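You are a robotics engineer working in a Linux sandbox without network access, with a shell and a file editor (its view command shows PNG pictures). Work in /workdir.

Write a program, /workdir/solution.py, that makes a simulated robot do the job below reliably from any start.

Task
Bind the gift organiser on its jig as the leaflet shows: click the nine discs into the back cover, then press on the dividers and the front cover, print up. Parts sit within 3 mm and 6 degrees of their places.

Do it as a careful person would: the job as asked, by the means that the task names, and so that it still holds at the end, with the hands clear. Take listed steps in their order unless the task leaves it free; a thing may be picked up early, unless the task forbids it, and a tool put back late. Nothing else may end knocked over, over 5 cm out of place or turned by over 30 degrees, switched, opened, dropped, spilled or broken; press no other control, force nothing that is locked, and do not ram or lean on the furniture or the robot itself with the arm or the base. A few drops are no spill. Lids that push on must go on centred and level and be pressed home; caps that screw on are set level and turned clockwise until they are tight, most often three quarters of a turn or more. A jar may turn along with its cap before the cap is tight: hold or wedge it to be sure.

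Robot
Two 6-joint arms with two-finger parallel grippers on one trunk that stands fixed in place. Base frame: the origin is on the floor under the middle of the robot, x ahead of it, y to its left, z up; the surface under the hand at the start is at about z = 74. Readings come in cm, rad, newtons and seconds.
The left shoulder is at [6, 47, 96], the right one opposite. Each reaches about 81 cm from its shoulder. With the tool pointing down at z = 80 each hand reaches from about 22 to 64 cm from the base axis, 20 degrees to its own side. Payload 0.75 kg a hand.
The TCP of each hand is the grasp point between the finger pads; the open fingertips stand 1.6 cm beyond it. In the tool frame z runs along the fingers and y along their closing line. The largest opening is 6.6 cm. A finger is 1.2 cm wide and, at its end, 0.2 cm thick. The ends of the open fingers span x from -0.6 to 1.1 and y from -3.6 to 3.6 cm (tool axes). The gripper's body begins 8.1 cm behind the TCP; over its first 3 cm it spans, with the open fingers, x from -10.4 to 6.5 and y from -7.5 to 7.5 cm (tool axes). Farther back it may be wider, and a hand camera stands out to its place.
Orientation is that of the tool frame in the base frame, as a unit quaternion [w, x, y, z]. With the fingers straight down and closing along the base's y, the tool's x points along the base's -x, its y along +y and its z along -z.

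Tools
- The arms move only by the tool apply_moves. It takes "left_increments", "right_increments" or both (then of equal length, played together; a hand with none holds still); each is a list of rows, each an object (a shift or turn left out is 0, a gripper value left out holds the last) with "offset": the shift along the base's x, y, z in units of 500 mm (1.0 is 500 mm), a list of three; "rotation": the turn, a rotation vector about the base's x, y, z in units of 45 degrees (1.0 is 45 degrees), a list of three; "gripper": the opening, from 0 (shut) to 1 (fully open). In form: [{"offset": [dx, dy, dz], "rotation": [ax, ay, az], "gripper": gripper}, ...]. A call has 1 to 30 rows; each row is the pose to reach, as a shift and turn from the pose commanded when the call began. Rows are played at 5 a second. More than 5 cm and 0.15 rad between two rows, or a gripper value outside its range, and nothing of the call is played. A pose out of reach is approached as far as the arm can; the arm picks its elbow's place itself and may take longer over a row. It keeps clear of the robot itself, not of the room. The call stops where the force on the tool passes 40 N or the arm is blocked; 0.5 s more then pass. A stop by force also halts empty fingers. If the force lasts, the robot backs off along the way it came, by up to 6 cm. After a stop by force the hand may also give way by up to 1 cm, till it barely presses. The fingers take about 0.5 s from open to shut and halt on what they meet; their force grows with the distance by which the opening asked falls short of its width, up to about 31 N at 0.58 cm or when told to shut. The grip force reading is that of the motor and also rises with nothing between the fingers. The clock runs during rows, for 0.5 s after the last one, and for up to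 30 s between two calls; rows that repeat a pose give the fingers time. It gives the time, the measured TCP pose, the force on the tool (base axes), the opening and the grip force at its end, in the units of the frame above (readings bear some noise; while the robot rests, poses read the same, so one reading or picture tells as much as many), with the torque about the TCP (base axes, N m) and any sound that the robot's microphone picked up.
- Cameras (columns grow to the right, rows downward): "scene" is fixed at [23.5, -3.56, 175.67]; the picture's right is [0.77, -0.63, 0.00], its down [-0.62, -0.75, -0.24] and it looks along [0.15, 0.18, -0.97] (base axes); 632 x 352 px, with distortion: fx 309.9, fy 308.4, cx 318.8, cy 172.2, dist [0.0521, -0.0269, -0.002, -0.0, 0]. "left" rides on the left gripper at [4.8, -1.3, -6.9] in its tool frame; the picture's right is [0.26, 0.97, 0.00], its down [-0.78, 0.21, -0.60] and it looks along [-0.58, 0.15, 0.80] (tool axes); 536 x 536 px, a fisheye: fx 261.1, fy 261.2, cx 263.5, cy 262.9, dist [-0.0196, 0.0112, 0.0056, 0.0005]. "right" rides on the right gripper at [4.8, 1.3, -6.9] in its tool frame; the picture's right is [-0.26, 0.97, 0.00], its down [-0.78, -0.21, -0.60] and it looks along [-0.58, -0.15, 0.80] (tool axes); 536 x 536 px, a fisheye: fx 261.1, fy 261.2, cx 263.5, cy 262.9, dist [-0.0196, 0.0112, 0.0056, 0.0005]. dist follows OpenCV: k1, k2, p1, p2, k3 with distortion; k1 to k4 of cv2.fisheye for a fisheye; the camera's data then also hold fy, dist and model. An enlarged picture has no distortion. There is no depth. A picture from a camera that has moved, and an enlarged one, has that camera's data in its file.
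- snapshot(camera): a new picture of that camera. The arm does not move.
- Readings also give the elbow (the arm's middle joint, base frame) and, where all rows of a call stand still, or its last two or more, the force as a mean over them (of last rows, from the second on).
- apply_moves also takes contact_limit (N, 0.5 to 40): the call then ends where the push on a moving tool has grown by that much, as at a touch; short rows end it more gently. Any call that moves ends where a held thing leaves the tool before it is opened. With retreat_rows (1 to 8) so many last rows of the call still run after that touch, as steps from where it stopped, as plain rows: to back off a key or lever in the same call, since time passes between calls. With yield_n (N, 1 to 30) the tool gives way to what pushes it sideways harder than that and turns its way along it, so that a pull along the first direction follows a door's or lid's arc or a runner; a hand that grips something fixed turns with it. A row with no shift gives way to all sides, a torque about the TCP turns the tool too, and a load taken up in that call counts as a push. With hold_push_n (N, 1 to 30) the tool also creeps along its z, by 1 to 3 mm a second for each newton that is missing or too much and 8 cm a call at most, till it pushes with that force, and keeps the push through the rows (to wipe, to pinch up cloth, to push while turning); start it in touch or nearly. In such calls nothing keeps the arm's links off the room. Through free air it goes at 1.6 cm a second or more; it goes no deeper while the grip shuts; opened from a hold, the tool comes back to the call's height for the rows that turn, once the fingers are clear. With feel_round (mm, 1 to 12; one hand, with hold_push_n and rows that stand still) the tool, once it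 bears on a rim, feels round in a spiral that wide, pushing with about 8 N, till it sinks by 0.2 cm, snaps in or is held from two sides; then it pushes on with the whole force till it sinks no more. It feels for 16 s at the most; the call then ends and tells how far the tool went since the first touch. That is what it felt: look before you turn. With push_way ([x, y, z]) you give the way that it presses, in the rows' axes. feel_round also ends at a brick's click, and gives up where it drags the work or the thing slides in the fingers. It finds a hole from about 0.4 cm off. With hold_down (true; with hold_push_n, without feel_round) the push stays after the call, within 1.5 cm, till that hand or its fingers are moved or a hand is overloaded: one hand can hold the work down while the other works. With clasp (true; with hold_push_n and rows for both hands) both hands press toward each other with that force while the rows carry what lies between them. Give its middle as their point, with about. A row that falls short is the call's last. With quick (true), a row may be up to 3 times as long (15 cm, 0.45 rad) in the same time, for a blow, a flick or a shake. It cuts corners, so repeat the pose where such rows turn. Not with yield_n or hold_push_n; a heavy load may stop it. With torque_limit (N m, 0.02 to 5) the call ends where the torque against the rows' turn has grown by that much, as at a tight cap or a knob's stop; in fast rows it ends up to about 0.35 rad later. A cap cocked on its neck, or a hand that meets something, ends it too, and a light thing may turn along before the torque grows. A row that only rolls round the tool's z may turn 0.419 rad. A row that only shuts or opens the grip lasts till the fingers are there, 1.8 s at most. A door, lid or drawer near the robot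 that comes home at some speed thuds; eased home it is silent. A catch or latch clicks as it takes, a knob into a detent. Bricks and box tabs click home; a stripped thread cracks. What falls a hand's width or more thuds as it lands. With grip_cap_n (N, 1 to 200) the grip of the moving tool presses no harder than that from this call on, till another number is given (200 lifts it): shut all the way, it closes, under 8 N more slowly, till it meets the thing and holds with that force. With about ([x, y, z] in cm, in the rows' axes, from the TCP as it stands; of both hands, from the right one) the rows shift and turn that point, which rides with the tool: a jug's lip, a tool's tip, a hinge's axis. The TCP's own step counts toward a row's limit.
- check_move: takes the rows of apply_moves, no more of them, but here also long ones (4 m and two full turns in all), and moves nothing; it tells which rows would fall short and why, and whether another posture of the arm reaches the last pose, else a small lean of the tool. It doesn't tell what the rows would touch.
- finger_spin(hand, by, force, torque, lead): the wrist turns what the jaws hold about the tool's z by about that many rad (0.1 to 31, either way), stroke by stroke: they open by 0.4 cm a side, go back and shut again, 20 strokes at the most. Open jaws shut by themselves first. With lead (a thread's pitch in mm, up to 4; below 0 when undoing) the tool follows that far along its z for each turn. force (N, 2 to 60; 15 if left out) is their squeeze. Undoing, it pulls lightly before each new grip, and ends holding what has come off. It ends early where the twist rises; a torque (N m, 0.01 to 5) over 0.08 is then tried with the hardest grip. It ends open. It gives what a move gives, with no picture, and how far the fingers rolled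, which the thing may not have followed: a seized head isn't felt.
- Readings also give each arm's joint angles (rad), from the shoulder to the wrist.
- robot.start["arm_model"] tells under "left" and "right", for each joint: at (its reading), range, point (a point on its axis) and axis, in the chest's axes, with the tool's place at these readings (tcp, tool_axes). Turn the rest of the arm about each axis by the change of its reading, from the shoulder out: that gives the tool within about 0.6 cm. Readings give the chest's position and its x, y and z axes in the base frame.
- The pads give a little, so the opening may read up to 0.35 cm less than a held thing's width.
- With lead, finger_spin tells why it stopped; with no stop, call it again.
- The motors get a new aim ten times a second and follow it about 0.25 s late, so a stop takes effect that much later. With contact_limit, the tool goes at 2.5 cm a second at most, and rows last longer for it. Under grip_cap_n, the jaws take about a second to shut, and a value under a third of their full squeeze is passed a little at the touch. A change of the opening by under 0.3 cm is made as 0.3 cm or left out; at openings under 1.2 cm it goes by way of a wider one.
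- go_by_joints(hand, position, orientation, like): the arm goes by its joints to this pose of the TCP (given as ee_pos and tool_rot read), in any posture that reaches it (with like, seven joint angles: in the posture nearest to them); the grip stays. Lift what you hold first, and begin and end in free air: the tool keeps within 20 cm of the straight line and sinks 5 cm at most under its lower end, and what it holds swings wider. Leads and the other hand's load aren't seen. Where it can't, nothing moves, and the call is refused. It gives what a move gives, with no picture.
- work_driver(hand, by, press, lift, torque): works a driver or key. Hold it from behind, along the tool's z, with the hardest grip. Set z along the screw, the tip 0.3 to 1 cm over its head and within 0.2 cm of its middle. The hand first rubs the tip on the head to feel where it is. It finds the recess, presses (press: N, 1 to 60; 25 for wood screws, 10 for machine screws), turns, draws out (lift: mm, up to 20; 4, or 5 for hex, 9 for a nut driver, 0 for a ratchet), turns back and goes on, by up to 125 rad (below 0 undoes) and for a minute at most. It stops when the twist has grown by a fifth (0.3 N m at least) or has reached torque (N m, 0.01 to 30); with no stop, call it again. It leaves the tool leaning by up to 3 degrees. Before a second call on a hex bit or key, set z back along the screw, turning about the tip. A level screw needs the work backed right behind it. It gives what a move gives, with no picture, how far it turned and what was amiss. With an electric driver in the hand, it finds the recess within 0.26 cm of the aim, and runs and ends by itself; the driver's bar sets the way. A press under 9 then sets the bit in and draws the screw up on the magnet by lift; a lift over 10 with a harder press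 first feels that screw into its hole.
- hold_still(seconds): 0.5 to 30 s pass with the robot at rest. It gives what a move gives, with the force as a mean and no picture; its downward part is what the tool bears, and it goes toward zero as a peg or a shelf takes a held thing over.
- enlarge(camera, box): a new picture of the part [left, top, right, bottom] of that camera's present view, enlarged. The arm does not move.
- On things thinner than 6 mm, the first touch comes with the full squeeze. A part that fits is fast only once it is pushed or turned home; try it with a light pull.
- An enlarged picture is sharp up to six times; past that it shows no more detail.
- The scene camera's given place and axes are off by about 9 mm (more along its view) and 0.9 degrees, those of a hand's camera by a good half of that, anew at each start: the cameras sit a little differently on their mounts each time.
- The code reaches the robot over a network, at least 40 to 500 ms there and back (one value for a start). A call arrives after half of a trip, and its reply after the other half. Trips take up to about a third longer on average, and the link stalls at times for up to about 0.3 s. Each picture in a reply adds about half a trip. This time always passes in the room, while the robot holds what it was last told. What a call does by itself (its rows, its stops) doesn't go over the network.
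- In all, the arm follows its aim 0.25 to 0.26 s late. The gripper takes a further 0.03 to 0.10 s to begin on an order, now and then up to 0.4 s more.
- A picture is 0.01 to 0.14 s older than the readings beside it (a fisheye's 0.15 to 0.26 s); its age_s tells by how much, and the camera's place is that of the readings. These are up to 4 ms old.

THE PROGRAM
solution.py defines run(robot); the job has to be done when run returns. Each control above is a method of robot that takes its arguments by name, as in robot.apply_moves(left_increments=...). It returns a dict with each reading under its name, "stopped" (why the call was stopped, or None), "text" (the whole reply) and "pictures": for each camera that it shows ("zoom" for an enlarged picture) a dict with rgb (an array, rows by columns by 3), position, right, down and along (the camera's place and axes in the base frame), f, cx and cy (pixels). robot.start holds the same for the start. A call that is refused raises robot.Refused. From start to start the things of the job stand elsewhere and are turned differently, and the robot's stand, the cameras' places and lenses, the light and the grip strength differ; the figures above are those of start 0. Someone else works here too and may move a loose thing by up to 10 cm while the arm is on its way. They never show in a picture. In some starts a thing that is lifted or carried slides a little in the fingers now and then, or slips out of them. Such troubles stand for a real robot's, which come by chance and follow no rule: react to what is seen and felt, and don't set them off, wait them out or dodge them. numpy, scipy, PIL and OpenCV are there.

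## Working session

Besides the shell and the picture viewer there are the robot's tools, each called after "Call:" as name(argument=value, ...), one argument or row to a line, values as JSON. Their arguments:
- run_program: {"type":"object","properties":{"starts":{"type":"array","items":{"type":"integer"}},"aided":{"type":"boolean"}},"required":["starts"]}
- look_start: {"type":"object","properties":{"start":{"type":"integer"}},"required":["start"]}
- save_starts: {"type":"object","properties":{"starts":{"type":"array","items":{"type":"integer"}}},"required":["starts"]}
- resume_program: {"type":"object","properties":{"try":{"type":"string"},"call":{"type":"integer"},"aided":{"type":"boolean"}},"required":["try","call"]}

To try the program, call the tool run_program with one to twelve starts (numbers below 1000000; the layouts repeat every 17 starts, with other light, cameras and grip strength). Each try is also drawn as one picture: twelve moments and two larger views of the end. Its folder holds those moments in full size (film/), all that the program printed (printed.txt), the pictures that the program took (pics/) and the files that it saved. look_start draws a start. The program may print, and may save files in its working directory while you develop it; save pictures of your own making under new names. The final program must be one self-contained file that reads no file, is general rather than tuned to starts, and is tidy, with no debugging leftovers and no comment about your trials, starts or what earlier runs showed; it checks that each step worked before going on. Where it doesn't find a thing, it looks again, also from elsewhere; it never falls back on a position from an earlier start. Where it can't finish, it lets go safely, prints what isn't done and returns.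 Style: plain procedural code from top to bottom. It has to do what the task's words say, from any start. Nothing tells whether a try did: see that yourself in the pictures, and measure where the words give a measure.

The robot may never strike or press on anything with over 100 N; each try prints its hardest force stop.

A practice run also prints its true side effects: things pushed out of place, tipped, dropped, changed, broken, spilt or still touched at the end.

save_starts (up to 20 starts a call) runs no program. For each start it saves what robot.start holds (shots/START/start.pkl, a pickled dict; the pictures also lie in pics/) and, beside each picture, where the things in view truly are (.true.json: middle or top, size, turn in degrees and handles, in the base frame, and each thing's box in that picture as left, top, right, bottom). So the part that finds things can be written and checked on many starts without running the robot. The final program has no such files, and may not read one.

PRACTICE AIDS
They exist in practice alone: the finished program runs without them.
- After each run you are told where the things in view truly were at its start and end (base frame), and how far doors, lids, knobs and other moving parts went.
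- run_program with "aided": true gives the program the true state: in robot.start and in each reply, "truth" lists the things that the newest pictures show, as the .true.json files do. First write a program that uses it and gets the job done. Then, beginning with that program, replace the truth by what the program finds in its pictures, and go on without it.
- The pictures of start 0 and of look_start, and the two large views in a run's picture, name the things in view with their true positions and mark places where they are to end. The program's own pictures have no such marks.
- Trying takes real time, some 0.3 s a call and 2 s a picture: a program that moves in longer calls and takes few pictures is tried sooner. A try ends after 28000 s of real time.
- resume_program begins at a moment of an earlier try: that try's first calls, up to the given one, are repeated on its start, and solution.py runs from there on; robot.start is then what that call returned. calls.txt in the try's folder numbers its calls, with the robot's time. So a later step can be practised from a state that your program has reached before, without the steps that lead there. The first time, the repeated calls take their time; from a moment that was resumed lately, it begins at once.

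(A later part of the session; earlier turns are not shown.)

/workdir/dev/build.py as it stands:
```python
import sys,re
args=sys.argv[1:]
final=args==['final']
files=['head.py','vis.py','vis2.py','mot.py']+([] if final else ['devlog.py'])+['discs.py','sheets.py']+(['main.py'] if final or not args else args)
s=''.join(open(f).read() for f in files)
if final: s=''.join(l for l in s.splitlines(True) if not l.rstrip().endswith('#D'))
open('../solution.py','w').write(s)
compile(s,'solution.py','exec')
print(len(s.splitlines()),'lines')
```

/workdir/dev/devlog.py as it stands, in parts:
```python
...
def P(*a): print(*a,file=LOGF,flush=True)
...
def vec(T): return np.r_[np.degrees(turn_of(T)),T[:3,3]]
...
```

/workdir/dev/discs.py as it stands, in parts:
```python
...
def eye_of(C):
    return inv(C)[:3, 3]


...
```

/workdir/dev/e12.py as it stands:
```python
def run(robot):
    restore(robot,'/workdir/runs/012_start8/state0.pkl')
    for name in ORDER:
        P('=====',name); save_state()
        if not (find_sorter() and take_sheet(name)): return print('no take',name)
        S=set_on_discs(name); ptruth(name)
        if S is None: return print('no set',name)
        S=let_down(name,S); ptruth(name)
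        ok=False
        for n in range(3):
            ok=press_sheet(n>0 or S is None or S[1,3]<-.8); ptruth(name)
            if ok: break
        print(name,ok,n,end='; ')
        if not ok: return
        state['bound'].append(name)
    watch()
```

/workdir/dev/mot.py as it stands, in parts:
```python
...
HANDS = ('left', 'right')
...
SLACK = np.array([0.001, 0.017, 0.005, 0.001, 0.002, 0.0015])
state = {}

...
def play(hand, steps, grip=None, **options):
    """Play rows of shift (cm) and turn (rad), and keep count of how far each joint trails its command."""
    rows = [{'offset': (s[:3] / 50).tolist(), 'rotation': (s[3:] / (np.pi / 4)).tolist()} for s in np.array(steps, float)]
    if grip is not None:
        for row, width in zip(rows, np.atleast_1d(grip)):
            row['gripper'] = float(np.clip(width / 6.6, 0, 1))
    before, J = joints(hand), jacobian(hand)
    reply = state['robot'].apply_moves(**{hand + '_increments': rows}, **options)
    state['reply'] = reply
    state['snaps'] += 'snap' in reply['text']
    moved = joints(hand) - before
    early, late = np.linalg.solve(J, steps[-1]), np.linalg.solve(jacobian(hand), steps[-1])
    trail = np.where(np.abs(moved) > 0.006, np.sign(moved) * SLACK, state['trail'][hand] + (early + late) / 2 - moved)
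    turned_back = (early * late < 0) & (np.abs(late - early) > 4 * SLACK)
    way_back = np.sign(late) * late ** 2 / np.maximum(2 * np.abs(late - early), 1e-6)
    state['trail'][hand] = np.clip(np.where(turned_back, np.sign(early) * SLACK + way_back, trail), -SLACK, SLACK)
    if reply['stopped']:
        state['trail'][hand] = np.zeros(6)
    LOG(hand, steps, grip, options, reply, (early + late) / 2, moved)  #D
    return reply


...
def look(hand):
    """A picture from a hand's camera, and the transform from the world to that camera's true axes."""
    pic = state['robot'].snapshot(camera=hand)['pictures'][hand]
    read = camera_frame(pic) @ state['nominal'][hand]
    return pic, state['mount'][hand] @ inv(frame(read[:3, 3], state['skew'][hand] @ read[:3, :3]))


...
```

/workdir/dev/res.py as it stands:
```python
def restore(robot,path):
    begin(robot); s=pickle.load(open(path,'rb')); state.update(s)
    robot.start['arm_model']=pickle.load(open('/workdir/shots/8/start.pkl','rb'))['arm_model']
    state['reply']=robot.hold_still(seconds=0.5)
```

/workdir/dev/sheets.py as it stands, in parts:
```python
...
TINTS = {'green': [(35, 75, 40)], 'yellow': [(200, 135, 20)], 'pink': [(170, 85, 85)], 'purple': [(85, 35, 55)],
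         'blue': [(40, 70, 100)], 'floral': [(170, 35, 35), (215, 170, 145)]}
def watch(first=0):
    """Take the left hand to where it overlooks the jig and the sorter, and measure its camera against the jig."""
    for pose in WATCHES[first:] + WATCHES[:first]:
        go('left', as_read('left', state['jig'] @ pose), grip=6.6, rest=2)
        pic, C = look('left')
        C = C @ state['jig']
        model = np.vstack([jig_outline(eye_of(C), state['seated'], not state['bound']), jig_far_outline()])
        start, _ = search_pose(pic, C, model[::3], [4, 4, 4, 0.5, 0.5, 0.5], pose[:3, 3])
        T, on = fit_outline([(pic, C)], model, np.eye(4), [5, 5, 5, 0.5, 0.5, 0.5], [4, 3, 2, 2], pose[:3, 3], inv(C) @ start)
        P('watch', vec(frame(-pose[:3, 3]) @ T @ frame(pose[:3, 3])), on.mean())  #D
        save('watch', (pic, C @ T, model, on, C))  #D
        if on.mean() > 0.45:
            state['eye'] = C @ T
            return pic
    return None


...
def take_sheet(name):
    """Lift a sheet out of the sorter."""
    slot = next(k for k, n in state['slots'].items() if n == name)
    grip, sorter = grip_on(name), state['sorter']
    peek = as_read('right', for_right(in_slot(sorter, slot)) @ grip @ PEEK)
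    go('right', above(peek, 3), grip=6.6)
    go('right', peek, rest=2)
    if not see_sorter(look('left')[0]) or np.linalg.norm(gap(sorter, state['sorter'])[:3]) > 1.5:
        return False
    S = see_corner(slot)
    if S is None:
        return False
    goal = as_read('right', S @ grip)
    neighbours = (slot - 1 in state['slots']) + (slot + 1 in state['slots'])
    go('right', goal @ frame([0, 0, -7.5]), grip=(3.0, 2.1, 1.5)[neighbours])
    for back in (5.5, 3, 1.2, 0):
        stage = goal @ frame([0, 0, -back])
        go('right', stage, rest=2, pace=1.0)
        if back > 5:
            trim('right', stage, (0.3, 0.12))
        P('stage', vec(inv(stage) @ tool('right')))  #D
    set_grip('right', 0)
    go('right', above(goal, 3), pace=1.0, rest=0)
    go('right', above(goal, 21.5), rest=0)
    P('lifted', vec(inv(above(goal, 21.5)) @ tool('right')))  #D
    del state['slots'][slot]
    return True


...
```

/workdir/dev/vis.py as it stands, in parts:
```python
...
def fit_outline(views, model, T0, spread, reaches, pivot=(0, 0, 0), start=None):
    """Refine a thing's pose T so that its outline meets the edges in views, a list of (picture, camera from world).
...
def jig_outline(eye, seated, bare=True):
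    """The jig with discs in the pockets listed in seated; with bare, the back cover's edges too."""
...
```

View /tmp/a.png

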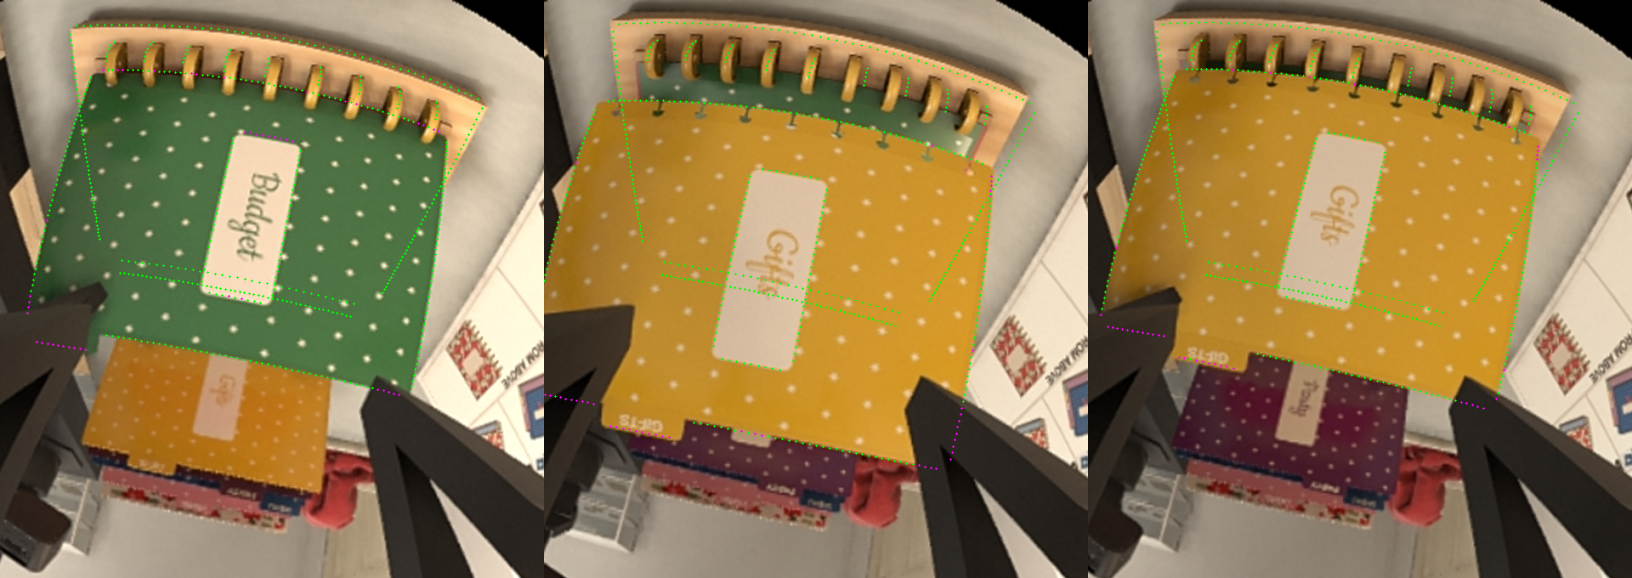

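```bash
cd /workdir/dev
python3 - <<'E'
s=open('sheets.py').read()
s=s.replace("""            state['eye'] = C @ T
            return pic
    return None
""","""            state['watched'], pic['eye'] = T, C @ T
            return pic
    return None


def glance():
    \"\"\"A further picture from the watching hand, with its camera from the jig.\"\"\"
    pic, C = look('left')
    C = C @ state['jig'] @ state['watched']
    model = jig_outline(eye_of(C), state['seated'], False)
    T, _ = fit_outline([(pic, C)], model, np.eye(4), [0.15, 0.15, 0.15, 0.05, 0.05, 0.05], [3, 2], eye_of(C))
    P('glance', vec(T))  #D
    pic['eye'] = C @ T
    return pic
""")
s=s.replace("state['eye']","pic['eye']").replace("look('left')[0]","glance()")
open('sheets.py','w').write(s)
s=open('mot.py').read()
s=s.replace("""    state['reply'] = reply
    state['snaps']""","""    idle = HANDS[hand == 'left']
    state['trail'][idle] *= np.exp((state['reply']['clock'] - reply['clock']) / CREEP_TIME)
    state['reply'] = reply
    state['snaps']""")
s=s.replace("state = {}","CREEP_TIME = 20\nstate = {}")
open('mot.py','w').write(s)
E
cat > lg.sh <<'E'
#!/bin/bash
# compact log: lg.sh run_start [grep pattern]
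sed -E 's/  +/ /g; s/([0-9]\.[0-9]{2})[0-9]+/\1/g' /workdir/runs/$1/log.txt | cut -c1-190 | grep -E "${2:-.}"
E
chmod +x lg.sh; python3 build.py res.py e12.py
```

```text
1069 lines
```

Call:
resume_program(
  try="012_start8",
  call=258,
  aided=true,
)

```text
start 8: the program ran to its end; ended at 592 s after 110 calls; force stops 0; side effects: none; picture: runs/020_start8/film.png
truly, at the start (base frame, cm): gold binding disc middle [31.9, 38.4, 76.3], turned -85.0 degrees; gold binding disc middle [32.3, 33.2, 76.3], turned -85.0 degrees; gold binding disc middle [32.7, 28.0, 76.3], turned -85.0 degrees; gold binding disc middle [38.8, 39.0, 76.3], turned -85.0 degrees; gold binding disc middle [39.3, 33.8, 76.3], turned -85.0 degrees; gold binding disc middle [39.7, 28.6, 76.3], turned -85.0 degrees; gold binding disc middle [45.8, 39.5, 76.3], turned -85.0 degrees; gold binding disc middle [46.2, 34.4, 76.3], turned -85.0 degrees; gold binding disc middle [46.7, 29.2, 76.3], turned -85.0 degrees; green budget divider middle [39.4, -19.9, 84.7], turned 90.0 degrees; yellow gifts divider middle [39.4, -10.9, 84.7], turned 90.0 degrees; pink cards divider middle [39.4, -22.9, 84.7], turned 90.0 degrees; purple party divider middle [39.4, -13.9, 84.7], turned 90.0 degrees; blue menu divider middle [39.4, -16.9, 84.7], turned 90.0 degrees; floral front cover middle [39.4, -26.0, 84.7], turned -90.0 degrees; red check back cover middle [39.4, 7.8, 76.7], turned -90.0 degrees
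truly, at the end (base frame, cm): gold binding disc middle [44.5, 17.8, 77.2], turned -90.0 degrees; gold binding disc middle [36.9, 17.8, 77.2], turned -90.0 degrees; gold binding disc middle [29.3, 17.8, 77.2], turned -90.0 degrees; gold binding disc middle [47.1, 17.8, 77.2], turned -90.0 degrees; gold binding disc middle [39.4, 17.8, 77.2], turned -90.0 degrees; gold binding disc middle [31.8, 17.8, 77.2], turned -89.0 degrees; gold binding disc middle [49.6, 17.8, 77.2], turned -90.0 degrees; gold binding disc middle [42.0, 17.8, 77.2], turned -90.0 degrees; gold binding disc middle [34.4, 17.8, 77.2], turned -90.0 degrees; green budget divider middle [39.5, 7.8, 76.8], turned -90.0 degrees; yellow gifts divider middle [39.4, 7.8, 77.0], turned -90.0 degrees; pink cards divider middle [39.4, -23.0, 84.7], turned -92.0 degrees; purple party divider middle [39.4, -14.1, 84.7], turned -90.0 degrees; blue menu divider middle [39.4, -16.9, 84.7], turned 90.0 degrees; floral front cover middle [39.4, -26.0, 84.7], turned 90.0 degrees; sheet sorter middle [39.4, -18.5, 77.1], turned -90.0 degrees
green True 1; yellow True 0; no take pink
```

```bash
cd /workdir/dev; ./lg.sh 020_start8 | grep -v "^ [0-9.]* [r] \|glance\|stage" | tail -n +9 | head -120
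```

```text
 [0.49 0. 0.04 0.04 0.03 0.29]
 [0.05 0.01 0.61 0.21 0.05 0.3 ]
 [0.08 0.01 0.37 0.13 0. 0.53]]
sheet yellow [-91.21 -0.03 -0.08 -0.05 -28.88 -1.26] 0.93 [-1.21 0.1 -0.07 -0.01 -0.11 0.01]
corner [-1.81 -1.53 0.25 -0.23 0.35 0. ] 0.58 lean 0.07 0.68
lifted [ 0.44 -0.06 -0.1 -0.3 0.6 0.23]
sheet green [-61.38 0.49 0.19 -0.35 -0.89 6.04] 0.73 [-3.38 0.32 0.38 -0.23 0.55 0.15]
sheet green [-57.33 -0.48 0.31 -0.02 -0.09 4.42] 0.78 [ 0.11 0.05 -0.04 0.02 -0.01 -0.07]
sheet green [-57.4 -0.06 0.13 0.03 -0.31 3.45] 0.85 [ 0.26 -0.09 -0.01 0.01 -0.01 -0.04]
sheet green [-57.68 0.13 -0.09 0.12 -0.6 1.91] 0.92 [ 0.27 0.07 0.03 0.01 -0.05 -0.03]
sheet green [-57.92 -0.05 -0.05 0.07 -0.56 1.18] 0.90 [ 0.06 -0.02 0.02 0. 0.02 0.01]
 T green budget divider [39.5, 12.1, 86.0] -90.0 56 [78.0, 93.9]
laid [-0.15 0.16 -0.21 0.41 0.22 0.12]
sheet green [-0.51 0.19 -1.71 0.02 -0.73 0.34] 0.92 [ 2.49 0.24 -1.71 0.02 -0.28 -0.09]
 T green budget divider [39.2, 7.5, 77.0] -92.0 1 [76.7, 77.2]
 464.7 l [ -0.03 -6.24 -18.5 ] 8 g0.0 p [40.87 14.98 84.03] F [-11.1, 10.6, 0.3] w 0.0 22.8 
 466.8 l [-0.17 -0.15 -2.98] 6 p [40.72 14.67 81.46] F [2.4, -1.8, 4.9] w 0.0 22.3 
 468.6 l [ 0.24 0.07 -1.75] 5 p [40.78 14.64 79.8 ] F [0.6, -1.5, 4.7] w 0.0 23.0 
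 470.2 l [ 0. 0. -0.45] 4 p [40.82 14.63 79.2 ] F [-0.2, -1.9, 4.6] w 0.0 23.2 
 471.9 l [ 0. 0. -0.45] 4 p [40.8 14.67 78.84] F [2.8, -2.4, 5.0] w 0.0 22.7 
 473.5 l [ 0. 0. -0.45] 4 p [40.79 14.7 78.64] F [-1.0, 0.5, 8.8] w 0.0 22.9 
 475.2 l [ 0. 0. -0.45] 4 p [40.82 14.69 78.62] F [-3.0, 2.9, 16.4] w 0.0 22.3 
 476.8 l [ 0. 0. -0.45] 4 p [40.84 14.65 78.6 ] F [-6.3, 6.7, 23.2] w 0.0 22.8 
 478.4 l [ 0. 0. -0.45] 4 p [40.87 14.64 78.59] F [-6.4, 6.0, 31.2] w 0.0 22.9 
 480.1 l [ 0. 0. -0.45] 4 p [40.88 14.62 78.59] F [-10.9, 9.8, 36.4] w 0.0 23.0 
 481.6 l [ 0.69 -0.52 8.08] 3 p [40.94 14.73 82.39] F [-0.1, 1.9, -6.6] w 0.0 22.5 
 T green budget divider [39.2, 7.5, 77.0] -92.0 1 [76.7, 77.2]
 483.5 l [ 0.01 -1.6 2.42] 3 g0.0 p [41.03 13.09 84.8 ] F [-2.0, 2.4, -6.4] w 0.0 22.3 
 485.5 l [-0.5 0.49 -5.41] 6 p [41.08 13. 81.71] F [1.4, -3.5, 4.4] w 0.0 22.4 
 487.1 l [-0.13 0.13 -2. ] 4 p [41.02 13.07 79.64] F [3.3, -2.4, 5.2] w 0.0 23.1 
 488.8 l [ 0. 0. -0.3] 4 p [40.93 13.15 79.27] F [-0.9, 1.4, 4.1] w 0.0 22.5 
 490.4 l [ 0. 0. -0.3] 4 p [40.97 13.1 79.01] F [2.5, -2.3, 3.3] w 0.0 23.3 
 492.0 l [ 0. 0. -0.3] 4 p [40.97 13.13 78.72] F [2.8, -3.2, 4.3] w 0.0 22.5 
 493.7 l [ 0. 0. -0.3] 4 p [40.92 13.15 78.65] F [-1.0, 1.9, 9.2] w 0.0 22.6 
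 496.9 l [0. 2. 0.] 12 p [40.74 14.11 78.58] F [10.5, -16.4, 6.6] w 0.0 22.5 
 498.6 l [ 0. 0. -0.45] 4 p [40.74 14.11 78.57] F [7.3, -12.8, 11.1] w 0.0 22.5 
 500.2 l [ 0. 0. -0.45] 4 p [40.75 14.11 78.57] F [2.3, -9.7, 17.6] w 0.0 23.1 
 501.9 l [ 0. 0. -0.45] 4 p [40.78 14.1 78.57] F [-1.0, -5.6, 22.8] w 0.0 22.8 heard: snap
 503.6 l [ 0.63 -1.49 7.84] 3 p [41.12 14.35 82.85] F [-1.9, 2.2, -5.4] w 0.0 22.5 
 T green budget divider [39.4, 7.9, 76.8] -90.0 0 [76.8, 76.9]
===== yellow
 506.7 l [-0.14 6.77 18.59] 9 g6.6 p [ 41.35 20.3 101.48] F [-0.7, -0.8, -6.3] w 6.61 0.0 
watch [-0.6 -2.87 0.08 -0.04 -0.14 0.02] 0.96
sheet yellow [-90.92 0.2 -0.23 -0. -28.86 -1.26] 0.94 [-0.92 0.24 -0.02 0.06 -0.11 -0.03]
sheet yellow [-90.87 0.07 -0.18 -0.01 -28.86 -1.24] 0.93 [-0.87 -0.11 -0.07 -0.02 -0.13 -0.01]
corner [ 0.67 -0.2 0.18 0.18 -0.03 -0.2 ] 0.56 lean 0.01 0.69
lifted [ 0.26 0.17 0.3 -0.33 0.72 0.43]
sheet yellow [-60.1 0.78 0.58 -0.01 -1.12 5.96] 0.82 [-2.1 0.39 0.85 0.24 0.42 -0.45]
sheet yellow [-57.43 -0.14 0.27 -0.05 -0.13 4.4 ] 0.80 [-0.12 0.09 0.08 0.03 0. -0.08]
sheet yellow [-58.08 -0.04 -0.05 0.03 -0.56 3.2 ] 0.85 [-0.01 -0.11 -0.1 -0. 0.02 0.03]
sheet yellow [-58.2 -0. -0.24 0.1 -0.53 1.83] 0.87 [ 0.05 -0.04 0.02 0.01 0.01 -0.05]
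sheet yellow [-57.66 -0.17 -0.02 -0.07 -0.44 1.38] 0.88 [ 0.37 -0.08 -0.05 -0.01 -0.03 -0.03]
sheet yellow [-57.9 -0.13 0.08 -0.07 -0.36 0.84] 0.88 [-0.31 0.1 -0.04 -0. 0.01 0. ]
 T yellow gifts divider [39.4, 12.3, 85.7] -90.0 56 [77.7, 93.7]
laid [ 0.02 0.15 -0.63 0.35 0.15 0.19]
sheet yellow [-0.1 -0.05 -0.42 -0.03 -0.45 0.46] 0.95 [ 2.9 -0.04 -0.42 -0.03 0.01 -0.16]
 T yellow gifts divider [39.3, 7.8, 77.1] -91.0 0 [77.1, 77.2]
 567.2 l [ -0.47 -5.72 -18.37] 8 g0.0 p [40.74 15.09 84.64] F [-9.3, 10.5, 1.3] w 0.0 25.7 
 569.2 l [-0.02 -0.23 -3.39] 6 p [41.09 14.62 81.66] F [-0.5, 0.0, 4.1] w 0.0 26.4 
 570.9 l [-0.19 0.06 -1.75] 4 p [40.86 14.64 80.01] F [3.7, -1.9, 4.2] w 0.0 25.8 
 572.5 l [ 0. 0. -0.45] 4 p [40.85 14.6 79.52] F [1.4, -1.2, 4.2] w 0.0 25.6 
 574.2 l [ 0. 0. -0.45] 4 p [40.87 14.6 79.11] F [1.9, -1.1, 5.1] w 0.0 25.7 
 575.8 l [ 0. 0. -0.45] 4 p [40.85 14.59 78.91] F [4.4, -3.2, 10.5] w 0.0 25.9 
 577.5 l [ 0. 0. -0.45] 4 p [40.89 14.57 78.9 ] F [1.5, -0.5, 16.3] w 0.0 25.6 
 579.2 l [ 0. 0. -0.45] 4 p [40.96 14.52 78.86] F [-2.6, 3.6, 21.6] w 0.0 25.9 
 580.8 l [ 0. 0. -0.45] 4 p [40.93 14.54 78.8 ] F [-4.7, 6.0, 27.8] w 0.0 25.3 heard: snap
 582.2 l [ 0.52 -0.36 7.99] 3 p [40.76 14.68 82.94] F [-1.6, 0.7, -6.0] w 0.0 25.8 
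 T yellow gifts divider [39.4, 7.8, 77.0] -90.0 0 [77.0, 77.1]
===== pink
 585.4 l [ 0.16 6.38 18.5 ] 9 g6.6 p [ 41.48 20.46 102.05] F [-0.1, -1.1, -6.6] w 6.58 0.0 
watch [-0.69 -2.84 0.04 0. -0.14 -0.06] 0.97
sheet pink [-89.83 -0.03 -0.13 0.01 -31.89 -1.23] 0.87 [ 0.17 -0.1 -0.1 0.03 -0.14 -0.19]
sheet pink [-89.78 0.01 -0.17 -0.02 -31.89 -1.24] 0.88 [ 0.22 0.05 -0.1 -0.03 -0.13 -0.01]
corner [-1. 0.68 0.53 0. 0.07 0.59] 0.51 lean 1.09 0.29
```

```bash
cd /workdir/dev && ls -la && cat build.py && cat vis.py
```

```text
total 184
drwxr-xr-x 2 agent agent  4096 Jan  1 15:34 .
drwxr-xr-x 7 agent agent  4096 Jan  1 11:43 ..
-rw-r--r-- 1 agent agent  1010 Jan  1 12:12 an1.py
-rw-r--r-- 1 agent agent  1340 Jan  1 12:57 an2.py
-rw-r--r-- 1 agent agent   431 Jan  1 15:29 build.py
-rw-r--r-- 1 agent agent  1281 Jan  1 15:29 dbg.py
-rw-r--r-- 1 agent agent  1525 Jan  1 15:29 devlog.py
-rw-r--r-- 1 agent agent  6928 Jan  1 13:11 discs.py
-rw-r--r-- 1 agent agent  1076 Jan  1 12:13 e1.py
-rw-r--r-- 1 agent agent   924 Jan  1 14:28 e10.py
-rw-r--r-- 1 agent agent   564 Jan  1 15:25 e11.py
-rw-r--r-- 1 agent agent   600 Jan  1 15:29 e12.py
-rw-r--r-- 1 agent agent  2755 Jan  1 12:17 e2.py
-rw-r--r-- 1 agent agent   527 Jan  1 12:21 e3.py
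-rw-r--r-- 1 agent agent   842 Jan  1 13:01 e4.py
-rw-r--r-- 1 agent agent   336 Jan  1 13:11 e5.py
-rw-r--r-- 1 agent agent  1294 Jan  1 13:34 e6.py
-rw-r--r-- 1 agent agent   664 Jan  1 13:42 e7.py
-rw-r--r-- 1 agent agent  1284 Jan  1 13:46 e8.py
-rw-r--r-- 1 agent agent  1088 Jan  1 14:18 e9.py
-rw-r--r-- 1 agent agent   898 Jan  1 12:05 fing.py
-rw-r--r-- 1 agent agent  1727 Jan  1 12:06 fing2.py
-rw-r--r-- 1 agent agent  2554 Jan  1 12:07 fing3.py
-rw-r--r-- 1 agent agent  1365 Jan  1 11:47 geo.py
-rw-r--r-- 1 agent agent     0 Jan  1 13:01 head.py
-rw-r--r-- 1 agent agent  2458 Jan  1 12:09 jig1.py
-rw-r--r-- 1 agent agent   487 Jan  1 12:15 kin.py
-rwxr-xr-x 1 agent agent   168 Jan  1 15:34 lg.sh
-rw-r--r-- 1 agent agent  2400 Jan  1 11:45 lib0.py
-rw-r--r-- 1 agent agent   679 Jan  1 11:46 mont.py
-rw-r--r-- 1 agent agent  5877 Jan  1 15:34 mot.py
-rw-r--r-- 1 agent agent   235 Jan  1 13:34 res.py
-rw-r--r-- 1 agent agent 12801 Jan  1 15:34 sheets.py
-rw-r--r-- 1 agent agent   436 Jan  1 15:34 t.py
-rw-r--r-- 1 agent agent 17419 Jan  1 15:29 vis.py
-rw-r--r-- 1 agent agent  2382 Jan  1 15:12 vis2.py
import sys,re
args=sys.argv[1:]
final=args==['final']
files=['head.py','vis.py','vis2.py','mot.py']+([] if final else ['devlog.py'])+['discs.py','sheets.py']+(['main.py'] if final or not args else args)
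s=''.join(open(f).read() for f in files)
if final: s=''.join(l for l in s.splitlines(True) if not l.rstrip().endswith('#D'))
open('../solution.py','w').write(s)
compile(s,'solution.py','exec')
print(len(s.splitlines()),'lines')
import numpy as np
import cv2
from scipy.optimize import linear_sum_assignment
from scipy.spatial.transform import Rotation


# ---------------------------------------------------------------- geometry

def turn(vector):
    return Rotation.from_rotvec(np.asarray(vector, float)).as_matrix()


def turn_of(matrix):
    return Rotation.from_matrix(matrix[:3, :3]).as_rotvec()


def rx(degrees):
    return turn([np.radians(degrees), 0, 0])


def ry(degrees):
    return turn([0, np.radians(degrees), 0])


def rz(degrees):
    return turn([0, 0, np.radians(degrees)])


def frame(place=(0, 0, 0), axes=None):
    T = np.eye(4)
    T[:3, 3] = place
    if axes is not None:
        T[:3, :3] = axes
    return T


def inv(T):
    return frame(-T[:3, :3].T @ T[:3, 3], T[:3, :3].T)


def carry(T, points):
    return np.asarray(points, float) @ T[:3, :3].T + T[:3, 3]


def camera_frame(pic):
    axes = np.column_stack([pic['right'], pic['down'], pic['along']])
    return frame(pic['position'], Rotation.from_matrix(axes).as_matrix())


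def tool_frame(reply, hand):
    w, x, y, z = reply[hand + '_tool_rot']
    return frame(reply[hand + '_ee_pos'], Rotation.from_quat([x, y, z, w]).as_matrix())


def pixels(pic, points):
    """Pixels of points given in the camera's own axes."""
    x, y, z = points[..., 0], points[..., 1], points[..., 2]
    model = pic.get('model')
    if model == 'fisheye':
        k = pic['dist']
        r = np.maximum(np.hypot(x, y), 1e-9)
        a = np.arctan2(r, z)
        a2 = a * a
        s = a * (1 + a2 * (k[0] + a2 * (k[1] + a2 * (k[2] + a2 * k[3])))) / r
        s = np.where(a < 1.3, s, 1e3)
        x, y = x * s, y * s
    else:
        z = np.maximum(z, 1e-3)
        x, y = x / z, y / z
        if pic.get('dist') is not None:
            k1, k2, p1, p2, k3 = pic['dist']
            r2 = np.minimum(x * x + y * y, 2.0)
            s = 1 + r2 * (k1 + r2 * (k2 + r2 * k3))
            x, y = (x * s + 2 * p1 * x * y + p2 * (r2 + 2 * x * x),
                    y * s + p1 * (r2 + 2 * y * y) + 2 * p2 * x * y)
    return np.stack([pic['cx'] + pic['f'] * x, pic['cy'] + pic.get('fy', pic['f']) * y], -1)


def in_view(pic, uv, margin=2):
    h, w = pic['rgb'].shape[:2]
    ok = (uv[..., 0] > margin) & (uv[..., 0] < w - 1 - margin) & (uv[..., 1] > margin) & (uv[..., 1] < h - 1 - margin)
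    if pic.get('model') == 'fisheye':
        ok &= np.hypot(uv[..., 0] - pic['cx'], uv[..., 1] - pic['cy']) < 1.06 * pic['f'] - margin
    return ok


def colours(pic, uv):
    """Red, green and blue at these pixels, and how golden they are whatever the light."""
    if 'float' not in pic:
        rgb = np.asarray(pic['rgb'], np.float32)
        pic['float'] = np.dstack([rgb, 700 * (rgb[..., 1] - rgb[..., 2]) / (rgb.sum(2) + 40)])
    flat = uv.reshape(-1, uv.shape[-2], 2).astype(np.float32)
    out = cv2.remap(pic['float'], flat, None, cv2.INTER_LINEAR, borderMode=cv2.BORDER_REPLICATE)
    return out.reshape(uv.shape[:-1] + (4,))


# ---------------------------------------------------------------- fitting outlines to a picture

RED, GREEN, BLUE, GOLD = np.eye(4)
BRIGHT = 0.58 * (RED + GREEN + BLUE)
WOOD = 0.8 * RED - 0.5 * BLUE
ANY = np.zeros(4)


def edge(a, b, side, contrast=BRIGHT, step=0.25):
    """Rows of point, direction, side and the change of colour expected toward that side."""
    a, b = np.asarray(a, float), np.asarray(b, float)
    length = np.linalg.norm(b - a)
    n = max(1, int(round(length / step)))
    points = a + np.outer((np.arange(n) + 0.5) / n, b - a)
    return np.hstack([points, np.tile(np.r_[(b - a) / length, side, contrast], (n, 1))])


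def edge_profiles(pic, T, model, reach):
    """For each model point: its pixel, the outline's normal there, and the edge strength along that normal."""
    P = carry(T, model[:, :3])
    uv = pixels(pic, P)
    along = pixels(pic, P + 0.01 * model[:, 3:6] @ T[:3, :3].T) - uv
    along /= np.maximum(np.linalg.norm(along, axis=1, keepdims=True), 1e-9)
    normal = along[:, ::-1] * [1, -1]
    side = pixels(pic, P + 0.01 * model[:, 6:9] @ T[:3, :3].T) - uv
    normal *= np.where((side * normal).sum(1) < 0, -1, 1)[:, None]
    s = np.arange(-2 * int(reach) - 4, 2 * int(reach) + 5) / 2
    grid = uv[:, None] + s[None, :, None] * normal[:, None]
    profile = sum(colours(pic, grid + k * along[:, None]) for k in (-1.5, -0.5, 0.5, 1.5)) / 4
    change = (profile[:, 4:] + profile[:, 3:-1] - profile[:, 1:-3] - profile[:, :-4]) / 2
    strength = np.where(model[:, 9:].any(1)[:, None], np.einsum('nsc,nc->ns', change, model[:, 9:]),
                        np.linalg.norm(change[..., :3], axis=2))
    strength = np.where(in_view(pic, grid[:, 2:-2]), strength, 0)
    if 'hidden' in pic:
        at = np.clip(np.round(grid[:, 2:-2]).astype(int), 0, np.array(pic['hidden'].shape[::-1]) - 1)
        strength = np.where(pic['hidden'][at[..., 1], at[..., 0]], 0, strength)
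    return uv, normal, s[2:-2], strength


def find_edges(pic, T, model, reach, least=12):
    uv, normal, s, strength = edge_profiles(pic, T, model, reach)
    mid = strength[:, 1:-1]
    peak = (mid >= strength[:, :-2]) & (mid > strength[:, 2:]) & (strength[:, :-2] > 0) & (strength[:, 2:] > 0)
    score = np.where(peak & (mid > least), np.sqrt(np.maximum(mid, 0)) * np.exp(-(s[1:-1] / reach) ** 2), 0)
    i, n = score.argmax(1) + 1, np.arange(len(model))
    a, b, c = strength[n, i - 1], strength[n, i], strength[n, i + 1]
    shift = s[i] + 0.25 * (a - c) / np.minimum(a - 2 * b + c, -1e-6)
    weight = np.where(score.max(1) > 0, np.clip(b / 50, 0.2, 1), 0)
    return uv, normal, np.where(weight > 0, shift, 0), weight


def fit_outline(views, model, T0, spread, reaches, pivot=(0, 0, 0), start=None):
    """Refine a thing's pose T so that its outline meets the edges in views, a list of (picture, camera from world).

    spread: how far T0 may be off (degrees about, then cm along, the thing's axes at pivot). Returns the pose and,
    for each view and point, whether an edge lies on it."""
    P = frame(pivot)
    sigma = np.r_[np.radians(spread[:3]), spread[3:]]
    T = T0 if start is None else start
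    for reach in reaches:
        M = model(T) if callable(model) else model
        D = inv(T0 @ P) @ T @ P
        x = np.r_[turn_of(D), D[:3, 3]]
        rows, shifts, weights = [], [], []
        for pic, C in views:
            uv, normal, shift, weight = find_edges(pic, C @ T, M, reach)
            J = np.empty((len(M), 6))
            for k, d in enumerate(np.eye(6) * 1e-4):
                nudged = C @ T @ P @ frame(d[3:], turn(d[:3])) @ inv(P)
                J[:, k] = ((pixels(pic, carry(nudged, M[:, :3])) - uv) * normal).sum(1) / 1e-4
            rows.append(np.where(weight[:, None] > 0, J, 0))
            shifts.append(shift)
            weights.append(weight)
        J, shift, weight = np.vstack(rows), np.concatenate(shifts), np.concatenate(weights)
        d = np.zeros(6)
        for width in np.geomspace(reach, max(reach / 6, 0.5), 8):
            w = weight / (1 + ((shift - J @ d) / width) ** 2) ** 2 / max(width, 1.0) ** 2
            d = np.linalg.solve(J.T @ (w[:, None] * J) + np.diag(sigma ** -2.0), J.T @ (w * shift) - x / sigma ** 2)
        T = T @ P @ frame(d[3:], turn(d[:3])) @ inv(P)
    return T, ((weight > 0) & (np.abs(shift - J @ d) < 1.0)).reshape(len(views), -1)


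def best_shift(pic, T, model, shifts, gap=2.0):
    """The shift of the model (in its own axes) at which its outline shows the most contrast, and that contrast."""
    _, normal, _, _ = edge_profiles(pic, T, model, 1)
    signed = model[:, 9:].any(1)
    scores = []
    for part in np.array_split(shifts, 1 + len(shifts) * len(model) // 200000):
        uv = pixels(pic, carry(T, model[None, :, :3] + part[:, None]))
        change = colours(pic, uv + gap * normal) - colours(pic, uv - gap * normal)
        strength = np.where(signed, np.einsum('snc,nc->sn', change, model[:, 9:]), np.linalg.norm(change[..., :3], axis=2))
        scores.append(np.where(in_view(pic, uv), np.tanh(strength / 50), 0).mean(1))
    scores = np.concatenate(scores)
    return shifts[scores.argmax()], scores.max()


def contrast_at(pic, T, model, normal, moves, pivot, gap):
    """How much contrast the outline shows after each of these moves (turn about pivot, then shift; its own axes)."""
    turned = np.einsum('sij,nj->sni', turn(moves[:, :3]), model[:, :3] - pivot) + (pivot + moves[:, None, 3:])
    uv = pixels(pic, carry(T, turned))
    change = colours(pic, uv + gap * normal) - colours(pic, uv - gap * normal)
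    strength = np.where(model[:, 9:].any(1), np.einsum('snc,nc->sn', change, model[:, 9:]), np.linalg.norm(change[..., :3], axis=2))
    return np.where(in_view(pic, uv), np.tanh(strength / 50), 0).mean(1)


def search_pose(pic, T, model, spread, pivot, count=2400):
    """The pose near T at which the outline shows the most contrast: the best of many tries breed the next ones."""
    rng = np.random.default_rng(0)
    pivot = np.asarray(pivot, float)
    sigma = np.r_[np.radians(spread[:3]), spread[3:]]
    _, normal, _, _ = edge_profiles(pic, T, model, 1)
    moves = rng.normal(size=(3 * count, 6)) * sigma
    for n, gap in enumerate((5, 4, 3, 2.5, 2, 1.5)):
        scores = contrast_at(pic, T, model, normal, moves, pivot, gap) - 0.004 * ((moves / sigma) ** 2).sum(1)
        best = moves[np.argsort(-scores)[:count // 40]]
        young = best[rng.integers(len(best), size=count)] + rng.normal(size=(count, 6)) * sigma * 0.35 * 0.7 ** n
        moves = np.vstack([best, young])
    return T @ frame(pivot + best[0, 3:], turn(best[0, :3])) @ frame(-pivot), scores.max()


def lattice(*axes):
    return np.stack(np.meshgrid(*axes, indexing='ij'), -1).reshape(-1, len(axes))


def span(half, step):
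    n = int(round(half / step))
    return np.arange(-n, n + 1) * step


# ---------------------------------------------------------------- the fingers

def finger_outline(width):
    parts = []
    for s in (-1, 1):
        front, back = np.array([0.82, s * (width / 2 + 0.166), 1.6]), np.array([-0.157, s * width / 2, 1.6])
        up_front, up_back = np.array([0.204, s * 0.419, -1]), np.array([-0.348, s * 0.091, -1])
        parts += [edge(back + [0.15, 0, 0], back + [0.85, 0, 0], (0, 0, 1), step=0.07),
                  edge(front + 0.2 * up_front, front + 2.2 * up_front, (0, 0, 1), step=0.14),
                  edge(back + 0.2 * up_back, back + 2.7 * up_back, (0, 0, 1), step=0.16)]
    return np.vstack(parts)


def fit_fingers(pic, nominal, width):
    """Where the tool truly is in the camera's axes, from the outline of its open fingers."""
    model = finger_outline(width)
    shift, _ = best_shift(pic, nominal, model, lattice(span(1.5, 0.15), span(1.35, 0.15), span(1.5, 0.3)), gap=3)
    T, on = fit_outline([(pic, np.eye(4))], model, nominal, [0.15, 0.15, 0.15, 0.6, 0.6, 0.6], [6, 4, 3, 2],
                        pivot=inv(nominal)[:3, 3], start=nominal @ frame(shift))
    return T, on.mean()


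# ---------------------------------------------------------------- discs and their holder
# A disc's frame has x along its axis. The holder's has its origin on its top, and x along the discs' axes.

RADIUS = 1.6
HALF_THICK = 0.35
SEATS = [np.array([7.0 * i, 5.2 * j, 0.7]) for j in (-1, 0, 1) for i in (-1, 0, 1)]


def disc_outline(centre, eye, lowest, step=0.2):
    """The outline of an upright disc as seen from eye, without what lies under the height lowest."""
    rounding = 0.25
    ray = (centre - eye) / np.linalg.norm(centre - eye)
    e1 = np.cross(ray, [1, 0, 0])
    e1 /= np.linalg.norm(e1)
    angles = np.linspace(0, 2 * np.pi, 240)[:, None]
    out = np.cos(angles) * e1 + np.sin(angles) * np.cross(ray, e1)
    for _ in range(3):
        radial = out * [0, 1, 1]
        radial /= np.maximum(np.linalg.norm(radial, axis=1, keepdims=True), 1e-9)
        P = centre + (RADIUS - rounding) * radial + (HALF_THICK - rounding) * np.sign(out) * [1, 0, 0] + rounding * out
        rays = (P - eye) / np.linalg.norm(P - eye, axis=1, keepdims=True)
        out = out - (out * rays).sum(1, keepdims=True) * rays
        out /= np.linalg.norm(out, axis=1, keepdims=True)
    flat = np.diff(P, axis=0)
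    flat -= np.outer(flat @ ray, ray)
    way = np.r_[0, np.cumsum(np.linalg.norm(flat, axis=1))]
    at = np.arange(step / 2, way[-1], step)
    P, out = (np.column_stack([np.interp(at, way, a[:, k]) for k in range(3)]) for a in (P, out))
    along = np.cross(out, P - eye)
    along /= np.linalg.norm(along, axis=1, keepdims=True)
    return np.hstack([P, along, out, np.tile(-GOLD, (len(P), 1))])[P[:, 2] > lowest]


def slot_outline(x, y):
    parts = [edge((x + s * 0.39, y - 1.45, 0), (x + s * 0.39, y + 1.45, 0), (s, 0, 0), RED, 0.35) for s in (-1, 1)]
    parts += [edge((x - 0.27, y + s * 1.6, 0), (x + 0.27, y + s * 1.6, 0), (0, s, 0), RED, 0.18) for s in (-1, 1)]
    return np.vstack(parts)


def holder_outline(eye, full):
    """The holder's rim, with discs in the seats listed in full and the other slots empty."""
    parts = [disc_outline(seat, eye, 0.2, 0.45) if k in full else slot_outline(*seat[:2]) for k, seat in enumerate(SEATS)]
    corners = np.array([[10, 8, 0], [-10, 8, 0], [-10, -8, 0], [10, -8, 0], [10, 8, 0]], float)
    for a, b in zip(corners[:-1], corners[1:]):
        inward = np.cross([0, 0, 1], b - a) / np.linalg.norm(b - a)
        side_shows = (eye - a) @ inward < 0
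        parts.append(edge(a, b, inward, BRIGHT if side_shows else WOOD, 0.3))
    return np.vstack(parts)


# ---------------------------------------------------------------- the jig
# Its frame: the origin in the middle pocket, on the wood; x along the spine, y away from the cover, z up.

PITCH = 2.54
SPINE = -0.45
POCKETS = [np.array([k * PITCH, 0, 0.6]) for k in range(-4, 5)]


def jig_outline(eye, seated, bare=True):
    """The jig with discs in the pockets listed in seated; with bare, the back cover's edges too."""
    parts = [edge((-13.4, 2.74, 0), (13.4, 2.74, 0), (0, -1, 0), WOOD, 0.5)]
    for k, centre in enumerate(POCKETS):
        x = centre[0]
        if k in seated:
            disc = disc_outline(centre, eye, 0.3, 0.3)
            ground = disc[:, 1] + (disc[:, 1] - eye[1]) * disc[:, 2] / (eye[2] - disc[:, 2])
            parts.append(disc[ground > SPINE + 0.2])
        else:
            parts.append(edge((x - 0.25, 1.6, 0), (x + 0.25, 1.6, 0), (0, 1, 0), RED, 0.17))
            for s in (-1, 1):
                parts.append(edge((x + s * 0.395, -0.2, 0), (x + s * 0.395, 1.45, 0), (s, 0, 0), RED, 0.27))
                parts.append(edge((x + s * 0.14, -1.19, 0.12), (x + s * 0.3, -1.19, 0.12), (0, 1, 0), RED))
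        if k < 8 and bare:
            parts.append(edge((x + 0.6, SPINE, 0.12), (x + 1.94, SPINE, 0.12), (0, 1, 0), GREEN, 0.45))
    for s in (-1, 1):
        parts.append(edge((s * 13.69, 2.4, 0), (s * 13.69, -4, 0), (-s, 0, 0), WOOD, 0.45))
        if bare:
            parts.append(edge((s * 12.09, -1, 0.1), (s * 12.09, -19, 0.1), (s, 0, 0), GREEN, 0.6))
    return np.vstack(parts)


def jig_far_outline():
    """The jig's sides and the fence opposite the pockets."""
    parts = [edge((s * 13.69, -4, 0), (s * 13.69, -18.5, 0), (-s, 0, 0), WOOD, 0.45) for s in (-1, 1)]
    return np.vstack(parts + [edge((-11.5, -20.85, 1.83), (11.5, -20.85, 1.83), (0, 1, 0), RED, 0.45),
                              edge((-11.5, -19.55, 1.3), (11.5, -19.55, 1.3), (0, -1, 0), BRIGHT, 0.7)])


# ---------------------------------------------------------------- searching the table

CELL = 0.4


def table_map(pic, C, xs, ys, z):
    """The table from above, as how warm and how red each cell is."""
    cells = lattice(xs, ys, [z]).reshape(len(xs), len(ys), 3)
    uv = pixels(pic, carry(C, cells))
    r, g, b, _ = np.moveaxis(colours(pic, uv), -1, 0)
    tint = np.dstack([r - b, r - g]) / (r + g + b + 30)[..., None]
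    seen = in_view(pic, uv) & (r + g + b > 170)
    tint[~seen] = np.percentile(tint[seen], 30, axis=0) if seen.any() else 0
    return np.minimum(tint, 0.35).astype(np.float32)


def search_table(pic, C, pattern, z, from_y):
    """The pose on the table at which a pattern of boxes (x, y, half sizes, tint) matches best, and how well."""
    offsets = span(np.linalg.norm(np.abs(pattern[0][:2]) + pattern[0][2:4]), CELL)
    xs, ys = np.arange(25 + offsets[0], 65 - offsets[0], CELL), np.arange(from_y + offsets[0], 55 - offsets[0], CELL)
    tint = table_map(pic, C, xs, ys, z)
    best = (-1, None)
    for yaw in span(40, 4):
        local = lattice(offsets, offsets) @ rz(yaw)[:2, :2]
        template = np.zeros((len(local), 2), np.float32)
        mask = np.zeros((len(local), 2), np.float32)
        for box in pattern:
            inside = (np.abs(local - box[:2]) < box[2:4]).all(1)
            template[inside], mask[inside] = box[4:], 1
        shape = (len(offsets), len(offsets), 2)
        match = cv2.matchTemplate(tint, template.reshape(shape), cv2.TM_CCOEFF_NORMED, mask=mask.reshape(shape))
        match = np.where(np.isfinite(match) & (match <= 1), match, 0)
        i, j = np.unravel_index(match.argmax(), match.shape)
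        if match[i, j] > best[0]:
            best = (match[i, j], frame([xs[i] - offsets[0], ys[j] - offsets[0], z], rz(yaw)))
    return best[1], best[0]


JIG_PATTERN = [(0, -9.7, 16, 14.5, 0.04, 0.02), (0, -9.7, 13.7, 12.5, 0.2, 0.09), (0, -9.95, 12.1, 9.5, 0.33, 0.33)]
HOLDER_PATTERN = [(0, 0, 12.5, 10.5, 0.04, 0.02), (0, 0, 10, 8, 0.18, 0.07)]
```

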